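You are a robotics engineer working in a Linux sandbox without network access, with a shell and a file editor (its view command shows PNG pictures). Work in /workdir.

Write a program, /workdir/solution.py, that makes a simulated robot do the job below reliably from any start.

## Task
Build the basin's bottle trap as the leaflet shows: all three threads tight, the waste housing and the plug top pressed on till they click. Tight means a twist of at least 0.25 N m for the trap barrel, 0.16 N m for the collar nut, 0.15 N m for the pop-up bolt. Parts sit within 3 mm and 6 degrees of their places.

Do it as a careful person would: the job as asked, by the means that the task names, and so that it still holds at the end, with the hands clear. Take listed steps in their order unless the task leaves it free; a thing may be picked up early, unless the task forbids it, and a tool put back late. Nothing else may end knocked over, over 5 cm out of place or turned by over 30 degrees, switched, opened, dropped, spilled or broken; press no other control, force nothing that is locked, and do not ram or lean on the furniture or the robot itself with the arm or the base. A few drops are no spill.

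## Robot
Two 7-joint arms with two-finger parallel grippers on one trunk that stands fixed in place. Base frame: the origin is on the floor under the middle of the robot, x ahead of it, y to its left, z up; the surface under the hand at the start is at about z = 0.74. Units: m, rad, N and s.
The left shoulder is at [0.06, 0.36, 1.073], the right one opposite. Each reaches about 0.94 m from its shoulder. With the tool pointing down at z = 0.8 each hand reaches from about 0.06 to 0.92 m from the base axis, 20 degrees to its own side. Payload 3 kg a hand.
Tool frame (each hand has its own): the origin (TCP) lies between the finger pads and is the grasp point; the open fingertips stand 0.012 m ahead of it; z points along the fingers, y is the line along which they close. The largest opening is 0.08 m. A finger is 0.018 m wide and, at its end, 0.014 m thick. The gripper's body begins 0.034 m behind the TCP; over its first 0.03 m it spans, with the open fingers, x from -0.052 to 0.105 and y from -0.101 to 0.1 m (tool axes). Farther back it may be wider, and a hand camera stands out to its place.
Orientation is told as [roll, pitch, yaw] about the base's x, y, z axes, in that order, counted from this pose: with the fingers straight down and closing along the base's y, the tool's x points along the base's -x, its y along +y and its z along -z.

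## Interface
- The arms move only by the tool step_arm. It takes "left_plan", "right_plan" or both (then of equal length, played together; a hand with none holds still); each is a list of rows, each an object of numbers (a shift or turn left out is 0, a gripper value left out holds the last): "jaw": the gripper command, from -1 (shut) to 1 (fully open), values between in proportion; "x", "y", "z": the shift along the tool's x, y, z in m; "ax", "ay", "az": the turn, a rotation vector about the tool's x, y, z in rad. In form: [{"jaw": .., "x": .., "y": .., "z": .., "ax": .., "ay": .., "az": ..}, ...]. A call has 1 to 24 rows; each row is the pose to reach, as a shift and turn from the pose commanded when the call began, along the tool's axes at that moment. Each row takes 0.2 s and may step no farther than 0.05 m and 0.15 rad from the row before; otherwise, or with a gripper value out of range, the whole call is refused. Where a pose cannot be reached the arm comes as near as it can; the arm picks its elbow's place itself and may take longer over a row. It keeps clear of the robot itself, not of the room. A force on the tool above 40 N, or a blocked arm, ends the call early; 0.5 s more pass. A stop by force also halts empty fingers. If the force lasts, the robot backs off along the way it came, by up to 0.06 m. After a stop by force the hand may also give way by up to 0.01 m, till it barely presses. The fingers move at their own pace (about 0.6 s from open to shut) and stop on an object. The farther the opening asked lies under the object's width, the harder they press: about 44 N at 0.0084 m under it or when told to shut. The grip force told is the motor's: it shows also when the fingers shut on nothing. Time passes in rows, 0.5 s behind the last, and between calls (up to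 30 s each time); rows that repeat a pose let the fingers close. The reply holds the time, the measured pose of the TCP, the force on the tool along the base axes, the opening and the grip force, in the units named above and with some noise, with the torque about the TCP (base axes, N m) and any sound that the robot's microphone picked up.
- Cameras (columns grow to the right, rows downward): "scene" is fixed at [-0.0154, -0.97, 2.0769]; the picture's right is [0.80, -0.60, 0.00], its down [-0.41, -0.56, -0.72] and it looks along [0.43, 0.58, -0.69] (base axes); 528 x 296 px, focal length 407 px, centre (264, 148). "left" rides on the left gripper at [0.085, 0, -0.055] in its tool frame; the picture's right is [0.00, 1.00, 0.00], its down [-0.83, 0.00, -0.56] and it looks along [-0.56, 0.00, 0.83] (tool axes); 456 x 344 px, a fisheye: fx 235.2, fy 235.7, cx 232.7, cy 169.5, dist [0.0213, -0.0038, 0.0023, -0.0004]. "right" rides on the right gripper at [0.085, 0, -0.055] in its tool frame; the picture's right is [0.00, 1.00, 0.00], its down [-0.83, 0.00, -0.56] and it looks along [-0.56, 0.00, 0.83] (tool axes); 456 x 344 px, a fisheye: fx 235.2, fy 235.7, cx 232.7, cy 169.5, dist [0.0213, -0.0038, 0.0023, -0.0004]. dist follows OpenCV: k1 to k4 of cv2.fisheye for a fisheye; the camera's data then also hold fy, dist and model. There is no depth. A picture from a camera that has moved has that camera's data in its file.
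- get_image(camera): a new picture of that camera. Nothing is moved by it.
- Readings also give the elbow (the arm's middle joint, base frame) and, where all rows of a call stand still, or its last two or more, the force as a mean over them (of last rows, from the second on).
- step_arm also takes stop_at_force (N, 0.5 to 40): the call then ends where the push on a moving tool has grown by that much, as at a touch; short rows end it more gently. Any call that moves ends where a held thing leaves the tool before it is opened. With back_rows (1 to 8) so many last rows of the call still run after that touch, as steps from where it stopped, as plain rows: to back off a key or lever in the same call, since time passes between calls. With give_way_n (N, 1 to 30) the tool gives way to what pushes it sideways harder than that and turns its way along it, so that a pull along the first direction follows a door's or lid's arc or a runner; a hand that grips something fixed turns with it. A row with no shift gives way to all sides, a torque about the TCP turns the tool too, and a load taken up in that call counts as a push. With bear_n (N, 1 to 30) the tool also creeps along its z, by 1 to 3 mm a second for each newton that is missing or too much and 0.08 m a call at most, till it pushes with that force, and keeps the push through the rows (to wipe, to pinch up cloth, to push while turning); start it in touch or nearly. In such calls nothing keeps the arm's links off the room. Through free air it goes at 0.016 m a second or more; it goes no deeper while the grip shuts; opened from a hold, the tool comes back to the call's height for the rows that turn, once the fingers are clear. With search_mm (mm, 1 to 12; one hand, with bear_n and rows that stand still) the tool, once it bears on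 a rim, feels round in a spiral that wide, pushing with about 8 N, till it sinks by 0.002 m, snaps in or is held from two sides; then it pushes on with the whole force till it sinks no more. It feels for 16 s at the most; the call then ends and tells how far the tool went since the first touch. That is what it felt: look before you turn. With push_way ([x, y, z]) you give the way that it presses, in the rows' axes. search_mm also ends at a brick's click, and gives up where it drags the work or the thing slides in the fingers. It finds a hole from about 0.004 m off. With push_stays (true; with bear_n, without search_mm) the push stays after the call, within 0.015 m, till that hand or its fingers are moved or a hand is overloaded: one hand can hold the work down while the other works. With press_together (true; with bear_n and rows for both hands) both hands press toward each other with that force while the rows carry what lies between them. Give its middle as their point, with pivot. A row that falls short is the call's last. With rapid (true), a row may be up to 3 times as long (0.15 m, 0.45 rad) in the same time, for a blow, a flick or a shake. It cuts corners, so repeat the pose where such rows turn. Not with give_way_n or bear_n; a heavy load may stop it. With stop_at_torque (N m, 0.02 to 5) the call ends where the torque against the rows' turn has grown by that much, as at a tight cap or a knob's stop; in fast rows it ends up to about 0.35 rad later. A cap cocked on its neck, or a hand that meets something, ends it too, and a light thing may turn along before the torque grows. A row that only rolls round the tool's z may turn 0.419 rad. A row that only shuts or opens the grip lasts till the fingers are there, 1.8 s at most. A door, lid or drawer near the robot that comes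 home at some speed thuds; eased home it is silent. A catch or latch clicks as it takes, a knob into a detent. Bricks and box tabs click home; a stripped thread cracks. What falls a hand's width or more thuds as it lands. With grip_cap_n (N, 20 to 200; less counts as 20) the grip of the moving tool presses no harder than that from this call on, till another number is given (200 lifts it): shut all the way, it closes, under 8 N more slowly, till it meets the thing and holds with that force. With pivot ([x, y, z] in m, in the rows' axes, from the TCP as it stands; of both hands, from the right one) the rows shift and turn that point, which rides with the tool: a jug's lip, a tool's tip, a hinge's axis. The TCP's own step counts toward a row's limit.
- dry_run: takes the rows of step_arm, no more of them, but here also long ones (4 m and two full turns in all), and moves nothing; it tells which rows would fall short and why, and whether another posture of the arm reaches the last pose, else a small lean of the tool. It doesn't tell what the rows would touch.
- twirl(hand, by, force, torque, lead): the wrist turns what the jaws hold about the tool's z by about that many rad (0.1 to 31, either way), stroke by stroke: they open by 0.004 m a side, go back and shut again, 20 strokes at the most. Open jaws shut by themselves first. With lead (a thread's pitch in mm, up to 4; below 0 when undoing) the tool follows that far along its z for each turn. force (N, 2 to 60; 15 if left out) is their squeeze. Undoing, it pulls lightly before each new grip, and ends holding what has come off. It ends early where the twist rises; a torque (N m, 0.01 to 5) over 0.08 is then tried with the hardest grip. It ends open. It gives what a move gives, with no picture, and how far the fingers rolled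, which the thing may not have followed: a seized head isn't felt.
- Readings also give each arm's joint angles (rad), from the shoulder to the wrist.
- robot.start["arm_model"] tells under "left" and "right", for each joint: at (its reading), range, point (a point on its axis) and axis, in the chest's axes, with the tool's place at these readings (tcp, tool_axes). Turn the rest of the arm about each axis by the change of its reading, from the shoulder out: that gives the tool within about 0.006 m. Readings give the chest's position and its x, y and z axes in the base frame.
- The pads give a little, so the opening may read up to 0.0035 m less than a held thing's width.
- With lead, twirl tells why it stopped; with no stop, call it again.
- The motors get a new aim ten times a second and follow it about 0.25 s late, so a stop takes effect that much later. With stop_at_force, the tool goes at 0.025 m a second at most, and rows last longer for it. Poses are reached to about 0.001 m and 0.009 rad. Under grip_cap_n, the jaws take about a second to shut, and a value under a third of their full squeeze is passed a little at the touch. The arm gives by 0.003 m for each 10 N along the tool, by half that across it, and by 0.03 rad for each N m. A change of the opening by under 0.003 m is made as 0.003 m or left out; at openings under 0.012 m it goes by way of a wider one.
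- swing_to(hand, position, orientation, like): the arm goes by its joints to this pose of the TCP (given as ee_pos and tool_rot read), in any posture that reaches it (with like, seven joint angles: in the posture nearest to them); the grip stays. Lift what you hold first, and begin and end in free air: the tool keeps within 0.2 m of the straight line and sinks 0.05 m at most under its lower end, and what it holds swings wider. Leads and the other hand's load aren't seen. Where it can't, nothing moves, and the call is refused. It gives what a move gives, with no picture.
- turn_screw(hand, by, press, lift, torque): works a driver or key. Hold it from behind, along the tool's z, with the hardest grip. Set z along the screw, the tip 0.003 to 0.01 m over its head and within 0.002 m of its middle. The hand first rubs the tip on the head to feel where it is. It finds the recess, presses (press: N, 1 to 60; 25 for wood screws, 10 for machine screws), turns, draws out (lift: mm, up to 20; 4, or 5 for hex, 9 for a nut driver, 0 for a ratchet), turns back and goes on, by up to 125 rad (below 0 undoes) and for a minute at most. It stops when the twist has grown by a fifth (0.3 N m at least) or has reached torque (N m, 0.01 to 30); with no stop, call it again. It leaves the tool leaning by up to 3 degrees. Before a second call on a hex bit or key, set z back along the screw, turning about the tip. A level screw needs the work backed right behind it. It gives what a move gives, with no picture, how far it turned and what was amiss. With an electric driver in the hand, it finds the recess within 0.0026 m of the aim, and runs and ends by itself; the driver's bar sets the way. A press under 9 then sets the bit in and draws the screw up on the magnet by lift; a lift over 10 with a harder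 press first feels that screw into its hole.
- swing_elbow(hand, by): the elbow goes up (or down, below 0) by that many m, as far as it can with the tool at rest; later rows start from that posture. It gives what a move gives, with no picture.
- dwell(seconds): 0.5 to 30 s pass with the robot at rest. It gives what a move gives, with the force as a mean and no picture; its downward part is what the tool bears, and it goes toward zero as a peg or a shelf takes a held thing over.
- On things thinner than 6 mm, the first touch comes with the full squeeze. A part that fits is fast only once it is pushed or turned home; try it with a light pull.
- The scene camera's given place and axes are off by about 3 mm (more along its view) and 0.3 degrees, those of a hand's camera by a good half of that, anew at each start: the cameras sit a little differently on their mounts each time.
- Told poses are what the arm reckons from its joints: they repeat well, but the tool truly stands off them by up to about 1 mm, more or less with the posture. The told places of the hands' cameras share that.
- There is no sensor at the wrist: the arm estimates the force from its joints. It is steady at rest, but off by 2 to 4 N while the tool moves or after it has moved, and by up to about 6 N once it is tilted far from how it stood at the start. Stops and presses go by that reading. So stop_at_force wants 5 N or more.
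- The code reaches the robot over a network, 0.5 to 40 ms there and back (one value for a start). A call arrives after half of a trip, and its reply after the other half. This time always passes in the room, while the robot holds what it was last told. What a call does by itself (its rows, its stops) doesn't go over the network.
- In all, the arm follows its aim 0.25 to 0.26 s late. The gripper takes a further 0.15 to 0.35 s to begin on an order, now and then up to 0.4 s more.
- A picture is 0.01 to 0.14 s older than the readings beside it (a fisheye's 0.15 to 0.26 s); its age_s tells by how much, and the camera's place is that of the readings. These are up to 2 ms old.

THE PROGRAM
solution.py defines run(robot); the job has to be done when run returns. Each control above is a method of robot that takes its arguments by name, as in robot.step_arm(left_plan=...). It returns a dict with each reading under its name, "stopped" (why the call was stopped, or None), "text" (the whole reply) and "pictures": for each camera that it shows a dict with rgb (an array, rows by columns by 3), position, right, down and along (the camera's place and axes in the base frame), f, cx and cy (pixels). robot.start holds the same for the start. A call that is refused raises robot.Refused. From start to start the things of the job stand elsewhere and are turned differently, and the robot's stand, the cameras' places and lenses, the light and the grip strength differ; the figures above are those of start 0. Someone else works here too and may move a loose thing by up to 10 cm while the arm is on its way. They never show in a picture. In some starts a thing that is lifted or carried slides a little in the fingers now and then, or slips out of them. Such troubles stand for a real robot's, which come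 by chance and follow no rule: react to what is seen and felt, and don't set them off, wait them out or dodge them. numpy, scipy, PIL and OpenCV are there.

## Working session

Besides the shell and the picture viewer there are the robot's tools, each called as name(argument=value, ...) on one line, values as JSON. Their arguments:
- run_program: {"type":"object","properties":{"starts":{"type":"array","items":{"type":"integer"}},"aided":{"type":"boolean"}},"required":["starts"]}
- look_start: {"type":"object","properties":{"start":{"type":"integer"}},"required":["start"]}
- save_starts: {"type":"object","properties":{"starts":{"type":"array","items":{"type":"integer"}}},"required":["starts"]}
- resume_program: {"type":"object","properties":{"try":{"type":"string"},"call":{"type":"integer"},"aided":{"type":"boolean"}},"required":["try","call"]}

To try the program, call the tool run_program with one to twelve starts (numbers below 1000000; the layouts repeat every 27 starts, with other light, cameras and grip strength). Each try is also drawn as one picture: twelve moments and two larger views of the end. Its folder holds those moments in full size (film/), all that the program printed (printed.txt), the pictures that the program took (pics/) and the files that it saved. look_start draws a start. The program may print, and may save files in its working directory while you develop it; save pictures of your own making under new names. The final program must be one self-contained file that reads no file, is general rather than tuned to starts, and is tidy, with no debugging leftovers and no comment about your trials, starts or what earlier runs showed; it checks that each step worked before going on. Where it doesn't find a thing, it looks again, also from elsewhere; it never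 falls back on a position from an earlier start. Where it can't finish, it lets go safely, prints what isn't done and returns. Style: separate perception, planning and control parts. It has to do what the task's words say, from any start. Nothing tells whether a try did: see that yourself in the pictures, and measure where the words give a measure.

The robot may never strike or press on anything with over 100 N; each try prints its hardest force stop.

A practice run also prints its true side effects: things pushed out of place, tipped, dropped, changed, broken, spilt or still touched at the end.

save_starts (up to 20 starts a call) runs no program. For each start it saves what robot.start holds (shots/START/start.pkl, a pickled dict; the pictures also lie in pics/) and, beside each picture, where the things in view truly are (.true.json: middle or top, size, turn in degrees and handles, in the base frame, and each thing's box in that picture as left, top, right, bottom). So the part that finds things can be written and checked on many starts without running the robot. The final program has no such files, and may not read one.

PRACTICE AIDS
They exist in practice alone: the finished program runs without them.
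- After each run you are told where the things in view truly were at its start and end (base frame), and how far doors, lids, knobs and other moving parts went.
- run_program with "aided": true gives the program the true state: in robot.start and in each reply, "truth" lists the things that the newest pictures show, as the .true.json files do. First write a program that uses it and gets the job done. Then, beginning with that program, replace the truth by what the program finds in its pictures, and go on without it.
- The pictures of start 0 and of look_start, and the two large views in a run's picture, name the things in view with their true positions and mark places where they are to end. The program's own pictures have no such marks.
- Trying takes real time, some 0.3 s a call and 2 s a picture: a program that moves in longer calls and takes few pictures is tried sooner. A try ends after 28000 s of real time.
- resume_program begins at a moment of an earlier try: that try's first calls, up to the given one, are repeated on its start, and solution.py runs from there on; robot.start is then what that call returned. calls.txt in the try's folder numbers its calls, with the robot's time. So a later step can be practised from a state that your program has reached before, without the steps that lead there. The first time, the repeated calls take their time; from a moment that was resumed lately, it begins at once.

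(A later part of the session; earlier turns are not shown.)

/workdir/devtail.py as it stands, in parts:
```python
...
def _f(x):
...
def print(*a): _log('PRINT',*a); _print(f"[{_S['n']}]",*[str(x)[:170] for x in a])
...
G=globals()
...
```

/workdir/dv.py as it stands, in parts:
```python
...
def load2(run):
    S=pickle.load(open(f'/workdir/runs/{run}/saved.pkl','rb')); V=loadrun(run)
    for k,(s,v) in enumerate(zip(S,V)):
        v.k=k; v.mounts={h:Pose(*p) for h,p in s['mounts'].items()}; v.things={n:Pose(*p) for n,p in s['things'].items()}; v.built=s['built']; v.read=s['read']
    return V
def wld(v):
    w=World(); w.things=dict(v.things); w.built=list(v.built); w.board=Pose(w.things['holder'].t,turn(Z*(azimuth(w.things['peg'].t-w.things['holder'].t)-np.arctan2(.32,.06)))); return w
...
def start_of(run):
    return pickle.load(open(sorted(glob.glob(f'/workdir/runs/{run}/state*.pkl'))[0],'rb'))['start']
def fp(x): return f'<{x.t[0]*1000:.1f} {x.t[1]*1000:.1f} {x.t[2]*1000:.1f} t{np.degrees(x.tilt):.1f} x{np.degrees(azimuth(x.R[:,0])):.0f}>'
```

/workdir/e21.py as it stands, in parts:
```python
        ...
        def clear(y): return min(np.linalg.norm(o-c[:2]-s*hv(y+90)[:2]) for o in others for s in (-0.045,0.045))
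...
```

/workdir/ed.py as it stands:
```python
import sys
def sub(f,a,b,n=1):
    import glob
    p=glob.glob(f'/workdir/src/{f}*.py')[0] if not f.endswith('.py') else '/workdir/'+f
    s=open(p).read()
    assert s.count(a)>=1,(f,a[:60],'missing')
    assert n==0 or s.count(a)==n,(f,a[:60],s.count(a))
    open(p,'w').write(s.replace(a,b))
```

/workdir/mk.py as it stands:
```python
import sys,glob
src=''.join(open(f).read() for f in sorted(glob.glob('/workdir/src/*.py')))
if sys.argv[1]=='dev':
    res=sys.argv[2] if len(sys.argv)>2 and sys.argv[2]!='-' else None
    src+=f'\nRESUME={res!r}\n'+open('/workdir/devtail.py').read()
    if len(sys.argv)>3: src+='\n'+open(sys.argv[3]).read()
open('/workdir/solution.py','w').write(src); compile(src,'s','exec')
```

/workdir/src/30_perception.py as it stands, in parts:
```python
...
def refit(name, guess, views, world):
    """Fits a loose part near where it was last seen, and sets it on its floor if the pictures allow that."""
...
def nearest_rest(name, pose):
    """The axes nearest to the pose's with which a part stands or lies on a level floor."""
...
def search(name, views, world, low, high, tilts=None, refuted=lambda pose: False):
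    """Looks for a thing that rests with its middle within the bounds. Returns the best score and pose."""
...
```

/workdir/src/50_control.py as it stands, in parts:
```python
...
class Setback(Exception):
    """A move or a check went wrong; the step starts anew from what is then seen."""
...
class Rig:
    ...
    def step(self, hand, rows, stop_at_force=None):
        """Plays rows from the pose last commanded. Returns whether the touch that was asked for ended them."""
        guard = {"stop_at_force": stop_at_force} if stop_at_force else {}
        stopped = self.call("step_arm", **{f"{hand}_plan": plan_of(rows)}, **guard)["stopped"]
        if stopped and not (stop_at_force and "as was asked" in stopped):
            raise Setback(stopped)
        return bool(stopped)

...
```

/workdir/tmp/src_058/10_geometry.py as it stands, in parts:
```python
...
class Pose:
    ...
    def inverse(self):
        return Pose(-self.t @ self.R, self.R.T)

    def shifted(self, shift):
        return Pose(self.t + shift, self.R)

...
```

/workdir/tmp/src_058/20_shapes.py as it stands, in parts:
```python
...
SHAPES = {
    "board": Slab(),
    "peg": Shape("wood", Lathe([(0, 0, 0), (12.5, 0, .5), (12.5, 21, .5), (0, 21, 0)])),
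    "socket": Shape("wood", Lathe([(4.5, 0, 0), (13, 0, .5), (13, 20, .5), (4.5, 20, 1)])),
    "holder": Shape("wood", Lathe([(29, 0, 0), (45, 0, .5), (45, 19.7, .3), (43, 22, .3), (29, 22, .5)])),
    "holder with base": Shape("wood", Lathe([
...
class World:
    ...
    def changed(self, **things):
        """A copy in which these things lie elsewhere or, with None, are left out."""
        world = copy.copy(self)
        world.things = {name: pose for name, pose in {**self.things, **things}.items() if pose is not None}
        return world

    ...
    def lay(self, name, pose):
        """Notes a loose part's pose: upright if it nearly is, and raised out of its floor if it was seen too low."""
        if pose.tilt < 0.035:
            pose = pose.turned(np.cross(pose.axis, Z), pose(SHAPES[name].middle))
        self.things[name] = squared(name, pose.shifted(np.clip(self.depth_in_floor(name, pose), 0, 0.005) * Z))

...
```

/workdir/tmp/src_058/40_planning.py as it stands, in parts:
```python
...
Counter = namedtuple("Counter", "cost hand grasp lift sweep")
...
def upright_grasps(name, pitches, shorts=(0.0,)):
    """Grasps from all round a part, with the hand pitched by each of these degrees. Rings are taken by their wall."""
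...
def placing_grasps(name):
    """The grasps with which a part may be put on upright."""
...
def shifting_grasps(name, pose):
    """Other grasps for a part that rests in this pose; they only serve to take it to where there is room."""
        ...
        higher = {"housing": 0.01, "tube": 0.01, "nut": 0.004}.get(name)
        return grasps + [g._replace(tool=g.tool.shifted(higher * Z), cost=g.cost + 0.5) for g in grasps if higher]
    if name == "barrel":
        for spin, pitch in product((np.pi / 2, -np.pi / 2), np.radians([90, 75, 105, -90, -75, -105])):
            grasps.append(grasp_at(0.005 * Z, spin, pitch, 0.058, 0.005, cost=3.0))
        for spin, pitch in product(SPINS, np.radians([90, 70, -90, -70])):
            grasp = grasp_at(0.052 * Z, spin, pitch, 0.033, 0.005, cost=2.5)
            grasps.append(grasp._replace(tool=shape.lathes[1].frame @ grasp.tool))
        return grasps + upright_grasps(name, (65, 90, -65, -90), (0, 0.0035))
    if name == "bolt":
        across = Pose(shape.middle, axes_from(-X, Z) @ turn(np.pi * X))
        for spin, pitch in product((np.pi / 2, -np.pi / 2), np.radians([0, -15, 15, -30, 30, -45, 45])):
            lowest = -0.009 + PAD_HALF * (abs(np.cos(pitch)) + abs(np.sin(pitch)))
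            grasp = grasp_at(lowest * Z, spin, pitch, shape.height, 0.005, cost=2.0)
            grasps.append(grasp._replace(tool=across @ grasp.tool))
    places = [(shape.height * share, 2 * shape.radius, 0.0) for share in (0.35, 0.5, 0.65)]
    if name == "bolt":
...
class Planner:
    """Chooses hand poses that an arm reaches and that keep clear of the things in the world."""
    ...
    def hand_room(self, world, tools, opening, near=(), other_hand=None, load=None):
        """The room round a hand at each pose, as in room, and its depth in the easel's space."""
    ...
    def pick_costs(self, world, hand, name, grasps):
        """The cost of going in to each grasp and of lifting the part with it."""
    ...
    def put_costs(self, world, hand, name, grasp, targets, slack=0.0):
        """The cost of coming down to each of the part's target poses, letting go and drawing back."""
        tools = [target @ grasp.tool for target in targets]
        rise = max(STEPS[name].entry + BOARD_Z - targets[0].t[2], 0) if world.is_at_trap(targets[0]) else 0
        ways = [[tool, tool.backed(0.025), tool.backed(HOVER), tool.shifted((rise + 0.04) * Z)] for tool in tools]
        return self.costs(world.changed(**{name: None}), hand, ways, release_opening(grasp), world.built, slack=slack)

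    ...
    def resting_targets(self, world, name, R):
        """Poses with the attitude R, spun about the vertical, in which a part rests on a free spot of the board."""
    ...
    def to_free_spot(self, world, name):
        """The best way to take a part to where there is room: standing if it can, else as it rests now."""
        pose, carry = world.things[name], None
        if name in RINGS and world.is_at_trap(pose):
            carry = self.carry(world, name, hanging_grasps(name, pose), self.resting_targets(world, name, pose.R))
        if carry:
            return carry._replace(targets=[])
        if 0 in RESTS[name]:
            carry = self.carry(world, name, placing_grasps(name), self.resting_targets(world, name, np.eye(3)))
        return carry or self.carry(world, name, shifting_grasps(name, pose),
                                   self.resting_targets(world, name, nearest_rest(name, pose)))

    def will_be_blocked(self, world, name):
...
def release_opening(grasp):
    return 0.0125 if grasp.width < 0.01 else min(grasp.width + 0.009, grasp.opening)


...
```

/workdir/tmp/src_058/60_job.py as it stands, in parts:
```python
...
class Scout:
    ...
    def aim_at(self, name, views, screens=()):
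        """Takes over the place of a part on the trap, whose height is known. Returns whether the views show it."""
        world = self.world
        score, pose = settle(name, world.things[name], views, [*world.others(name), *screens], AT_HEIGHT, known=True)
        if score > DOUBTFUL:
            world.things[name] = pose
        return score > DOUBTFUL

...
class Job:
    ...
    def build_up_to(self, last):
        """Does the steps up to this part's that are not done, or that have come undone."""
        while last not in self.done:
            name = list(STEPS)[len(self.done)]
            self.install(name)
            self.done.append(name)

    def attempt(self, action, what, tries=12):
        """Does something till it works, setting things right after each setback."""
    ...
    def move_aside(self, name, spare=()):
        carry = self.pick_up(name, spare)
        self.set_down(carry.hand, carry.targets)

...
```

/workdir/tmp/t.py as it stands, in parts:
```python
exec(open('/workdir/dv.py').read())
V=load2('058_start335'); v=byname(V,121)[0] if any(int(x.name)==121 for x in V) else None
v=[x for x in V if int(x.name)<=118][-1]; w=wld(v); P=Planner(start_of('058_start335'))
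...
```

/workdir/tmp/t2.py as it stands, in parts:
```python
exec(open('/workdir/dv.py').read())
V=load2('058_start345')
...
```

```bash
cd /workdir && cat > tmp/t3.py <<'EOF'
exec(open('/workdir/dv.py').read())
V=load2('058_start335'); P=Planner(start_of('058_start335'))
for n,p0 in ((118,None),(130,None),(142,None)):
    vs=[x for x in V if int(x.name)<=n][-2:]; w=wld(vs[-1])
    s,p=refit('barrel',w.things['barrel'],vs,w); w.lay('barrel',p); pose=w.things['barrel']; print(n,fp(pose))
    T=P.resting_targets(w,'barrel',nearest_rest('barrel',pose)); print(len(T),'targets', {tuple(np.round(t(SHAPES['barrel'].middle)[:2],2)) for t in T})
    for kind,G in(('place',placing_grasps('barrel')),('shift',shifting_grasps('barrel',pose))):
        c=P.pick_costs(w,'left','barrel',G)
        for i in np.argsort(c)[:5]:
            if np.isfinite(c[i]):
                g=G[i]; puts=P.put_costs(w,'left','barrel',g,T)
                ti,wi,ea=P.hand_room(w.changed(barrel=None),[t@g.tool for t in T],release_opening(g))
                print('  ',kind,round(c[i],1),fp(g.tool),g.width,'puts',puts.min().round(1),np.isfinite(puts).sum(),'tight',(ti.max()*1e3).round(1))
EOF
python tmp/t3.py; grep -n "def release_opening" -A6 src/*.py; grep -n "def nearest_rest" -A16 src/30*.py
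```

```text
118 <842.8 296.7 778.0 t94.1 x36>
42 targets {(np.float64(0.74), np.float64(-0.33)), (np.float64(0.69), np.float64(0.25)), (np.float64(0.68), np.float64(0.18))}
   shift 4.2 <-4.6 4.6 69.5 t90.0 x135> 0.04 puts inf 0 tight -1.9
   shift 4.8 <-4.6 4.6 69.5 t90.0 x135> 0.04 puts inf 0 tight -1.1
130 <841.9 296.3 777.9 t93.9 x36>
42 targets {(np.float64(0.74), np.float64(-0.33)), (np.float64(0.69), np.float64(0.25)), (np.float64(0.68), np.float64(0.18))}
   shift 4.3 <-4.6 4.6 69.5 t90.0 x135> 0.04 puts inf 0 tight -1.9
   shift 4.9 <-4.6 4.6 69.5 t90.0 x135> 0.04 puts inf 0 tight -1.1
142 <842.5 296.6 777.6 t93.5 x37>
42 targets {(np.float64(0.74), np.float64(-0.33)), (np.float64(0.69), np.float64(0.25)), (np.float64(0.68), np.float64(0.18))}
   shift 4.2 <-4.6 4.6 69.5 t90.0 x135> 0.04 puts inf 0 tight -1.9
   shift 4.4 <-2.1 2.1 69.5 t90.0 x135> 0.04 puts inf 0 tight -4.0
   shift 4.7 <-4.6 4.6 69.5 t90.0 x135> 0.04 puts inf 0 tight -1.1
src/40_planning.py:599:def release_opening(grasp):
src/40_planning.py-600-    return 0.0125 if grasp.width < 0.01 else min(grasp.width + 0.009, grasp.opening)
src/40_planning.py-601-
src/40_planning.py-602-
src/40_planning.py-603-def stop_height(name, held):
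src/40_planning.py-604-    """The height over the board at which a part's foot stops as it is lowered; held is its pose in the hand."""
src/40_planning.py-605-    corners = np.array([(x, 0, 0.012) for x in (-PAD_HALF, PAD_HALF)])
409:def nearest_rest(name, pose):
410-    """The axes nearest to the pose's with which a part stands or lies on a level floor."""
411-    up = pose.R[2]
412-    ups = [rest.R[2] for tilt in RESTS[name] if tilt % 90 < 5 for rest in resting_poses(name, tilt)]
413-    if SHAPES[name].round:
414-        ups = [np.hypot(u[0], u[1]) * heading(azimuth(up)) + u[2] * Z for u in ups]
415-    best = max(ups, key=lambda u: u @ up)
416-    return pose.R @ turn(unit(np.cross(best, up)) * between(best, up))
417-
418-
419-def dropped(name, pose, world):
420-    """The pose in which a part comes to rest when it is let go in this one just over its floor."""
421-    R = nearest_rest(name, pose)
422-    rest = Pose(pose(SHAPES[name].middle) - R @ SHAPES[name].middle, R)
423-    return rest.shifted(world.depth_in_floor(name, rest) * Z)
424-
425-
```

```bash
cd /workdir && cat > tmp/e.py <<'EOF'
import sys; sys.path.insert(0,'/workdir')
from ed import sub
sub('40','''        return carry or self.carry(world, name, shifting_grasps(name, pose),
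                                   self.resting_targets(world, name, nearest_rest(name, pose)))
''','''        for lift in (0.0, 0.005):
            carry = carry or self.carry(world, name, shifting_grasps(name, pose), [
                target.shifted(lift * Z) for target in self.resting_targets(world, name, nearest_rest(name, pose))])
        return carry
''')
sub('40','''upright_grasps(name, (65, 90, -65, -90), (0, 0.0035))''','''upright_grasps(name, np.outer((1, -1), (65, 78, 90, 103)).ravel(), (0, 0.0035))''')
EOF
python tmp/e.py; cat >> tmp/t3.py <<'EOF'
    t=time.process_time(); c=P.to_free_spot(w,'barrel'); print(c and (c.cost,c.hand,fp(c.grasp.tool)),time.process_time()-t)
EOF
python tmp/t3.py
```

```text
118 <842.8 296.7 778.0 t94.1 x36>
42 targets {(np.float64(0.74), np.float64(-0.33)), (np.float64(0.69), np.float64(0.25)), (np.float64(0.68), np.float64(0.18))}
   shift 4.0 <-1.5 2.5 70.6 t77.0 x-60> 0.04 puts 0.0 29 tight 2.1
   shift 4.1 <-4.5 4.5 70.6 t77.0 x-45> 0.04 puts inf 0 tight -2.7
   shift 4.2 <-4.6 4.6 69.5 t90.0 x135> 0.04 puts inf 0 tight -1.9
   shift 4.5 <-3.2 5.5 70.6 t77.0 x-60> 0.04 puts 0.0 30 tight 5.3
   shift 4.6 <-1.5 2.5 70.6 t77.0 x-60> 0.04 puts 0.0 30 tight 2.5
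(np.float64(4.004256920406127), 'left', '<-1.5 2.5 70.6 t77.0 x-60>') 0.3520548510000001
130 <841.9 296.3 777.9 t93.9 x36>
42 targets {(np.float64(0.74), np.float64(-0.33)), (np.float64(0.69), np.float64(0.25)), (np.float64(0.68), np.float64(0.18))}
   shift 3.8 <-1.5 2.5 70.6 t77.0 x-60> 0.04 puts 0.0 29 tight 2.1
   shift 4.2 <-3.2 5.5 70.6 t77.0 x-60> 0.04 puts 0.0 30 tight 5.3
   shift 4.3 <-4.6 4.6 69.5 t90.0 x135> 0.04 puts inf 0 tight -1.9
   shift 4.3 <-1.5 2.5 70.6 t77.0 x-60> 0.04 puts 0.0 30 tight 2.5
   shift 4.4 <-4.5 4.5 70.6 t77.0 x-45> 0.04 puts inf 0 tight -2.7
(np.float64(3.7723484589280725), 'left', '<-1.5 2.5 70.6 t77.0 x-60>') 0.34355623300000016
142 <842.5 296.6 777.6 t93.5 x37>
42 targets {(np.float64(0.74), np.float64(-0.33)), (np.float64(0.69), np.float64(0.25)), (np.float64(0.68), np.float64(0.18))}
   shift 4.0 <-4.5 4.5 70.6 t77.0 x-45> 0.04 puts inf 0 tight -2.7
   shift 4.1 <-1.5 2.5 70.6 t77.0 x-60> 0.04 puts 0.0 29 tight 2.1
   shift 4.2 <-4.6 4.6 69.5 t90.0 x135> 0.04 puts inf 0 tight -1.9
   shift 4.4 <-2.1 2.1 69.5 t90.0 x135> 0.04 puts inf 0 tight -4.0
   shift 4.5 <-3.2 5.5 70.6 t77.0 x-60> 0.04 puts 0.0 30 tight 5.3
(np.float64(4.167339712597471), 'left', '<-4.6 4.6 69.5 t90.0 x135>') 0.5961945590000006
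```

```bash
cd /workdir && cat > tmp/t4.py <<'EOF'
import glob,re
# two-view slide decisions
for f in sorted(glob.glob('/workdir/runs/05[1-8]_start*/log.txt')):
    L=open(f).read().split('\n')
    for i,l in enumerate(L):
        if 'fit_slid' in l and re.search(r'\(v\d+ v\d+\)',l):
            nxt=[x for x in L[i+1:i+3] if 'fit_held' in x]
            if not nxt: continue
            g=lambda s:(float(re.search(r'-> \(([\d.e-]+)',s).group(1)),re.search(r'mid(\[[^\]]*\])',s).group(1))
            a,b=g(l),g(nxt[0]); tr=re.search(r'TRUTH (\[[^\]]*\])',l)
            import numpy as np
            e=[np.round(1e3*np.linalg.norm(np.array(eval(x[1]))-np.array(eval(tr.group(1)))),1) for x in (a,b)] if tr else None
            print(f.split('/')[-2],l.split()[3],'slid',a[0],'held',b[0],'ratio %.2f'%(a[0]/max(b[0],1e-3)),'err slid/held',e and [float(x) for x in e])
EOF
python tmp/t4.py
```

```text
051_start271 washer slid 0.39 held 0.2629 ratio 1.48 err slid/held [4.3, 6.6]
051_start281 washer slid 0.5783 held 0.5414 ratio 1.07 err slid/held [0.5, 0.7]
051_start281 plug slid 0.5682 held 0.5581 ratio 1.02 err slid/held [1.6, 1.0]
051_start292 barrel slid 0.4202 held 0.3173 ratio 1.32 err slid/held [6.2, 4.3]
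051_start294 washer slid 0.2916 held 0.141 ratio 2.07 err slid/held [2.5, 4.2]
056_start304 washer slid 0.4157 held 0.3454 ratio 1.20 err slid/held [3.1, 1.6]
056_start304 plug slid 0.5659 held 0.5284 ratio 1.07 err slid/held [7.3, 1.9]
056_start309 barrel slid 0.4324 held 0.3319 ratio 1.30 err slid/held [0.5, 0.5]
056_start312 bolt slid 0.3998 held 0.2945 ratio 1.36 err slid/held [3.7, 2.2]
056_start314 bolt slid 0.4246 held 0.3359 ratio 1.26 err slid/held [1.2, 4.0]
056_start317 barrel slid 0.4943 held 0.4403 ratio 1.12 err slid/held [2.3, 2.7]
056_start322 tube slid 0.7247 held 0.3939 ratio 1.84 err slid/held [0.9, 4.2]
058_start327 bolt slid 0.4571 held 0.3888 ratio 1.18 err slid/held [3.2, 2.8]
058_start328 sieve slid 0.5748 held 0.3551 ratio 1.62 err slid/held [0.4, 4.6]
058_start330 barrel slid 0.4566 held 0.3881 ratio 1.18 err slid/held [1.6, 3.1]
058_start330 plug slid 0.5616 held 0.3968 ratio 1.42 err slid/held [1.9, 0.7]
058_start334 bolt slid 0.2964 held 0.2632 ratio 1.13 err slid/held [1.9, 0.4]
058_start334 plug slid 0.4933 held 0.4581 ratio 1.08 err slid/held [1.9, 0.4]
058_start345 sieve slid 0.4977 held 0.3106 ratio 1.60 err slid/held [1.7, 3.9]
```

```bash
cd /workdir && cat > tmp/t5.py <<'EOF'
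import glob,re,collections
C=collections.Counter()
for f in sorted(glob.glob('/workdir/runs/05[1-8]_start*/log.txt')):
    cur=None
    for l in open(f):
        w=l.split()
        if len(w)>3 and w[2]=='put_on': cur=w[4]
        if len(w)>3 and w[2]=='aim_at' and cur:
            r=re.search(r'-> (\w+)',l).group(1); C[(cur,w[3],r)]+=1
            if r=='False' and cur not in('barrel','seal'): print(f.split('/')[-2],l[:150].strip())
            cur=None
for k in sorted(C): print(k,C[k])
EOF
python tmp/t5.py; grep -n "^STEPS" -B3 -A16 src/20_shapes.py; awk '/^def fit_on_trap/,/^def fit_lean/' src/30_perception.py
```

```text
051_start270 992   1583  aim_at bolt (v161 v162) ((plug <740.1 70.2 992.4 t0.6 x-151>) (plug <741.3 68.7 992.8 t0.9 x-105>)) -> False <740.4 69.6 911.0 t0.1 x-0>T
056_start314 653   1074  aim_at tube (v95 v96) ((housing <789.4 -27.8 930.4 t0.2 x134>) (housing <790.0 -28.0 929.6 t0.5 x180>)) -> False <790.6 -28.0 809.8 t0.0
056_start314 1026   1654  aim_at bolt (v139 v140) ((plug <791.0 -26.0 992.7 t0.3 x-149>) (plug <790.6 -26.9 993.4 t0.6 x165>)) -> False <791.0 -26.6 911.0 t0.5 x-0
056_start322 565    894  aim_at tube (v91 v92) ((housing <742.1 -29.0 929.4 t0.2 x46>) (housing <740.2 -29.5 929.8 t0.4 x0>)) -> False <741.1 -29.3 809.5 t0.1 x-0
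058_start334 849   1311  aim_at bolt (v135 v136) ((plug <743.1 -27.6 991.1 t0.2 x151>) (plug <741.9 -29.8 994.0 t0.2 x105>)) -> False <741.6 -29.1 911.0 t0.3 x-0>
058_start350 216    331  aim_at base (v51 v52) ((sieve <739.1 -31.1 827.4 t0.5 x-45>) (sieve <738.8 -30.4 826.2 t0.2 x-0>)) -> False <739.0 -30.6 748.2 t0.0 x-0>T
('barrel', 'base', 'False') 30
('barrel', 'base', 'True') 6
('bolt', 'flange', 'True') 31
('flange', 'housing', 'True') 31
('gasket', 'housing', 'True') 32
('housing', 'tube', 'False') 2
('housing', 'tube', 'True') 30
('nut', 'tube', 'True') 32
('plug', 'bolt', 'False') 3
('plug', 'bolt', 'True') 28
('seal', 'base', 'False') 1
('seal', 'base', 'True') 35
('sieve', 'base', 'False') 1
('sieve', 'base', 'True') 35
('tube', 'barrel', 'True') 35
('washer', 'tube', 'True') 41
64-# to rest when it is only put on, and where it may first meet a rim. It is aimed at the axis of its taker,
65-# and has gone in if the hand stops no more than the slack too high.
66-Step = namedtuple("Step", "seat rest entry taker slack")
67:STEPS = {
68-    "base": Step(0.0, 0.0, 0.022, "holder", 0.005),
69-    "sieve": Step(0.004, 0.004, 0.056, "base", 0.001),
70-    "seal": Step(0.042, 0.042, 0.056, "base", np.inf),
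71-    "barrel": Step(0.047, 0.053, 0.056, "base", 0.0018),
72-    "tube": Step(0.062, 0.062, 0.119, "barrel", 0.003),
73-    "washer": Step(0.119, 0.119, 0.160, "tube", np.inf),
74-    "nut": Step(0.109, 0.115, 0.160, "tube", 0.0025),
75-    "housing": Step(0.144, 0.145, 0.160, "tube", 0.003),
76-    "gasket": Step(0.182, 0.182, 0.186, "housing", np.inf),
77-    "flange": Step(0.174, 0.174, 0.186, "housing", 0.0),
78-    "bolt": Step(0.163, 0.170, 0.177, "flange", 0.0026),
79-    "plug": Step(0.212, 0.213, 0.223, "bolt", 0.003),
80-}
81-# With these parts the fingertips have to stay over a rim, at this height; let go, the part slides down the rest.
82-FINGER_STOPS = {"sieve": 0.0615, "seal": 0.056, "washer": 0.160, "gasket": 0.186, "flange": 0.1935}
83-
def fit_on_trap(name, views, world):
    """Fits a part that should sit on the trap's axis, at any height that it may have there and turned any way."""
    step, others, seat = STEPS[name], world.others(name), world.place_for(name, STEPS[name].seat)
    name = "stem" if name == "sieve" else name
    shifts = lattice([0.001 * X, 0.001 * Y, Z], (2, 2, 0))
    shifts = np.concatenate([shifts + z * Z for z in np.arange(0, step.entry - step.seat + 0.003, 0.0015)])
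    guesses = [seat] if SHAPES[name].round else spun(seat, np.arange(0, 2 * np.pi, 0.07))
    starts = likeliest(name, guesses, shifts, views, others)
    best = max((settle(name, start, views, others, ON_TRAP, known=True) for start in starts), key=itemgetter(0))
    if best[0] < SURE:
        starts = [starts[1], starts[1].at_height(BOARD_Z + step.entry)]
        if name in RINGS:
            high = seat.at_height(BOARD_Z + step.entry - 0.006)
            hanging = [high.turned(0.01 / SHAPES[name].radius * heading(spin), high.t) for spin in SPINS]
            starts.append(likeliest(name, hanging, lattice(0.0015 * np.eye(3), (2, 2, 2)), views, others)[1])
        for start in starts:
            askew = settle(name, sharpen(name, start, views, others, 0.003, 0.16), views, others, known=True)
            if askew[0] > 1.25 * best[0]:
                best = askew
    return best[0] * (colour_share(name, best[1], views, others=others)[0] > 0.35), best[1]


def fit_lean(views, world):
```

```bash
cd /workdir && cat > tmp/e.py <<'EOF'
import sys; sys.path.insert(0,'/workdir')
from ed import sub
sub('60','''max((1.2 if len(views) > 1 else 1.8)''','''max((1.15 if len(views) > 1 else 1.8)''')
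sub('60','''        self.scout.aim_at(step.taker, views, [(name, view.tool @ grasp.tool.inverse()) for view in views])
''','''        seen = self.scout.aim_at(step.taker, views, [(name, view.tool @ grasp.tool.inverse()) for view in views])
        if not seen and self.done[-1:] == [step.taker] and step.taker not in self.fastened | self.doubted:
            self.doubted.add(step.taker)
            raise Setback(f"the {step.taker} is not to be seen under the {name}")
''')
sub('60','''        self.handled, self.fastened, self.done = None, set(), []
''','''        self.handled, self.done, self.fastened, self.doubted = None, [], set(), set()
''')
EOF
python tmp/e.py; ls runs/058_start350/ runs/058_start327 | grep state; cat > tmp/x_base.py <<'EOF'
def EXTRA(job):
    w=job.world; keep=w.things['base']
    w.built.clear(); job.done.clear()
    job.scout.inspected.add('base')
    job.move_aside('base')
    print('base moved to',_f(w.things['base']))
    w.things['base']=keep; w.built.append('base'); job.done.append('base')
    for n in ('sieve','seal','barrel'): job.attempt(lambda:job.build_up_to(n),f'fitting the {n}')
    raise Setback('end of experiment')
EOF
grep -n '"base"' src/20_shapes.py
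```

```text
state101.pkl
state133.pkl
state174.pkl
state250.pkl
state328.pkl
state359.pkl
state393.pkl
state481.pkl
state49.pkl
state549.pkl
state597.pkl
state629.pkl
state661.pkl
state676.pkl
state691.pkl
state74.pkl
state833.pkl
state868.pkl
state194.pkl
state242.pkl
state255.pkl
state48.pkl
17:    "base": Shape("white", Lathe([
58:    "base": (0, 90), "seal": (0,), "sieve": (0, 90), "washer": (0,), "gasket": (0,), "bolt": (90,),
68:    "base": Step(0.0, 0.0, 0.022, "holder", 0.005),
69:    "sieve": Step(0.004, 0.004, 0.056, "base", 0.001),
70:    "seal": Step(0.042, 0.042, 0.056, "base", np.inf),
71:    "barrel": Step(0.047, 0.053, 0.056, "base", 0.0018),
88:    "barrel": Thread(0.002, 0.25, 29, "base"),
97:    "base": (0.056, 0.028), "sieve": (0.008, 0.048), "seal": (0.0036, 0.002), "barrel": (0.040, 0.0605),
```

```bash
cd /workdir && python mk.py dev /workdir/runs/058_start350/state48.pkl tmp/x_base.py
```

```text
(no output)
```

run_program(starts=[350], aided=true)

```text
start 350: the program ran to its end; ended at 579 s after 360 calls; force stops 0; side effects: none; picture: runs/059_start350/film.png
truly, at the start (base frame, m): hair sieve middle [0.78, 0.048, 0.777], turned -81.0 degrees; base seal middle [0.672, 0.105, 0.759], turned -90.0 degrees; dip tube middle [0.818, 0.318, 0.797], turned -157.0 degrees; tube washer middle [0.659, 0.066, 0.751], turned 117.0 degrees; waste gasket middle [0.672, -0.255, 0.76], turned -90.0 degrees; strainer flange middle [0.788, -0.226, 0.757], turned 156.0 degrees; trap barrel middle [0.748, 0.215, 0.772], turned 109.0 degrees; collar nut middle [0.631, -0.153, 0.758], turned 22.0 degrees; waste housing middle [0.824, -0.078, 0.769], turned 170.0 degrees; pop-up bolt middle [0.741, -0.107, 0.759],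 turned 168.0 degrees; plug top middle [0.815, -0.399, 0.758], turned 123.0 degrees; trap base middle [0.74, -0.03, 0.776], turned -90.0 degrees; grey draining board middle [0.74, -0.03, 0.755], turned -90.0 degrees
truly, at the end (base frame, m): hair sieve middle [0.74, -0.03, 0.781], turned 144.0 degrees; base seal middle [0.741, -0.031, 0.792], turned 154.0 degrees; dip tube middle [0.818, 0.318, 0.797], turned -157.0 degrees; tube washer middle [0.659, 0.066, 0.751], turned 117.0 degrees; waste gasket middle [0.672, -0.255, 0.76], turned -90.0 degrees; strainer flange middle [0.788, -0.226, 0.757], turned 156.0 degrees; trap barrel middle [0.757, -0.036, 0.831], turned -18.0 degrees; collar nut middle [0.631, -0.153, 0.758], turned 22.0 degrees; waste housing middle [0.824, -0.078, 0.769], turned 170.0 degrees; pop-up bolt middle [0.743, -0.101, 0.759], turned 74.0 degrees; plug top middle [0.815, -0.399, 0.758], turned 123.0 degrees
[69] base moved to <708.8 -182.8 748.1 t0.0 x0>
[93] While fitting the sieve: the base is not to be seen under the sieve
[394] The barrel is tight with a twist of 0.46 N m
[402] Stopping: end of experiment
[408] Not done: tube, washer, nut, housing, gasket, flange, bolt, plug
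```

```bash
cd /workdir && awk 'length>120' src/*.py; python tmp/unused.py; python mk.py dev && cp -r src tmp/src_060
```

```text
once: ['__call__', '__matmul__']
attr never read: set()
edges {'eye', 'stride'}
hides {'eye'}
undefined: set()
```

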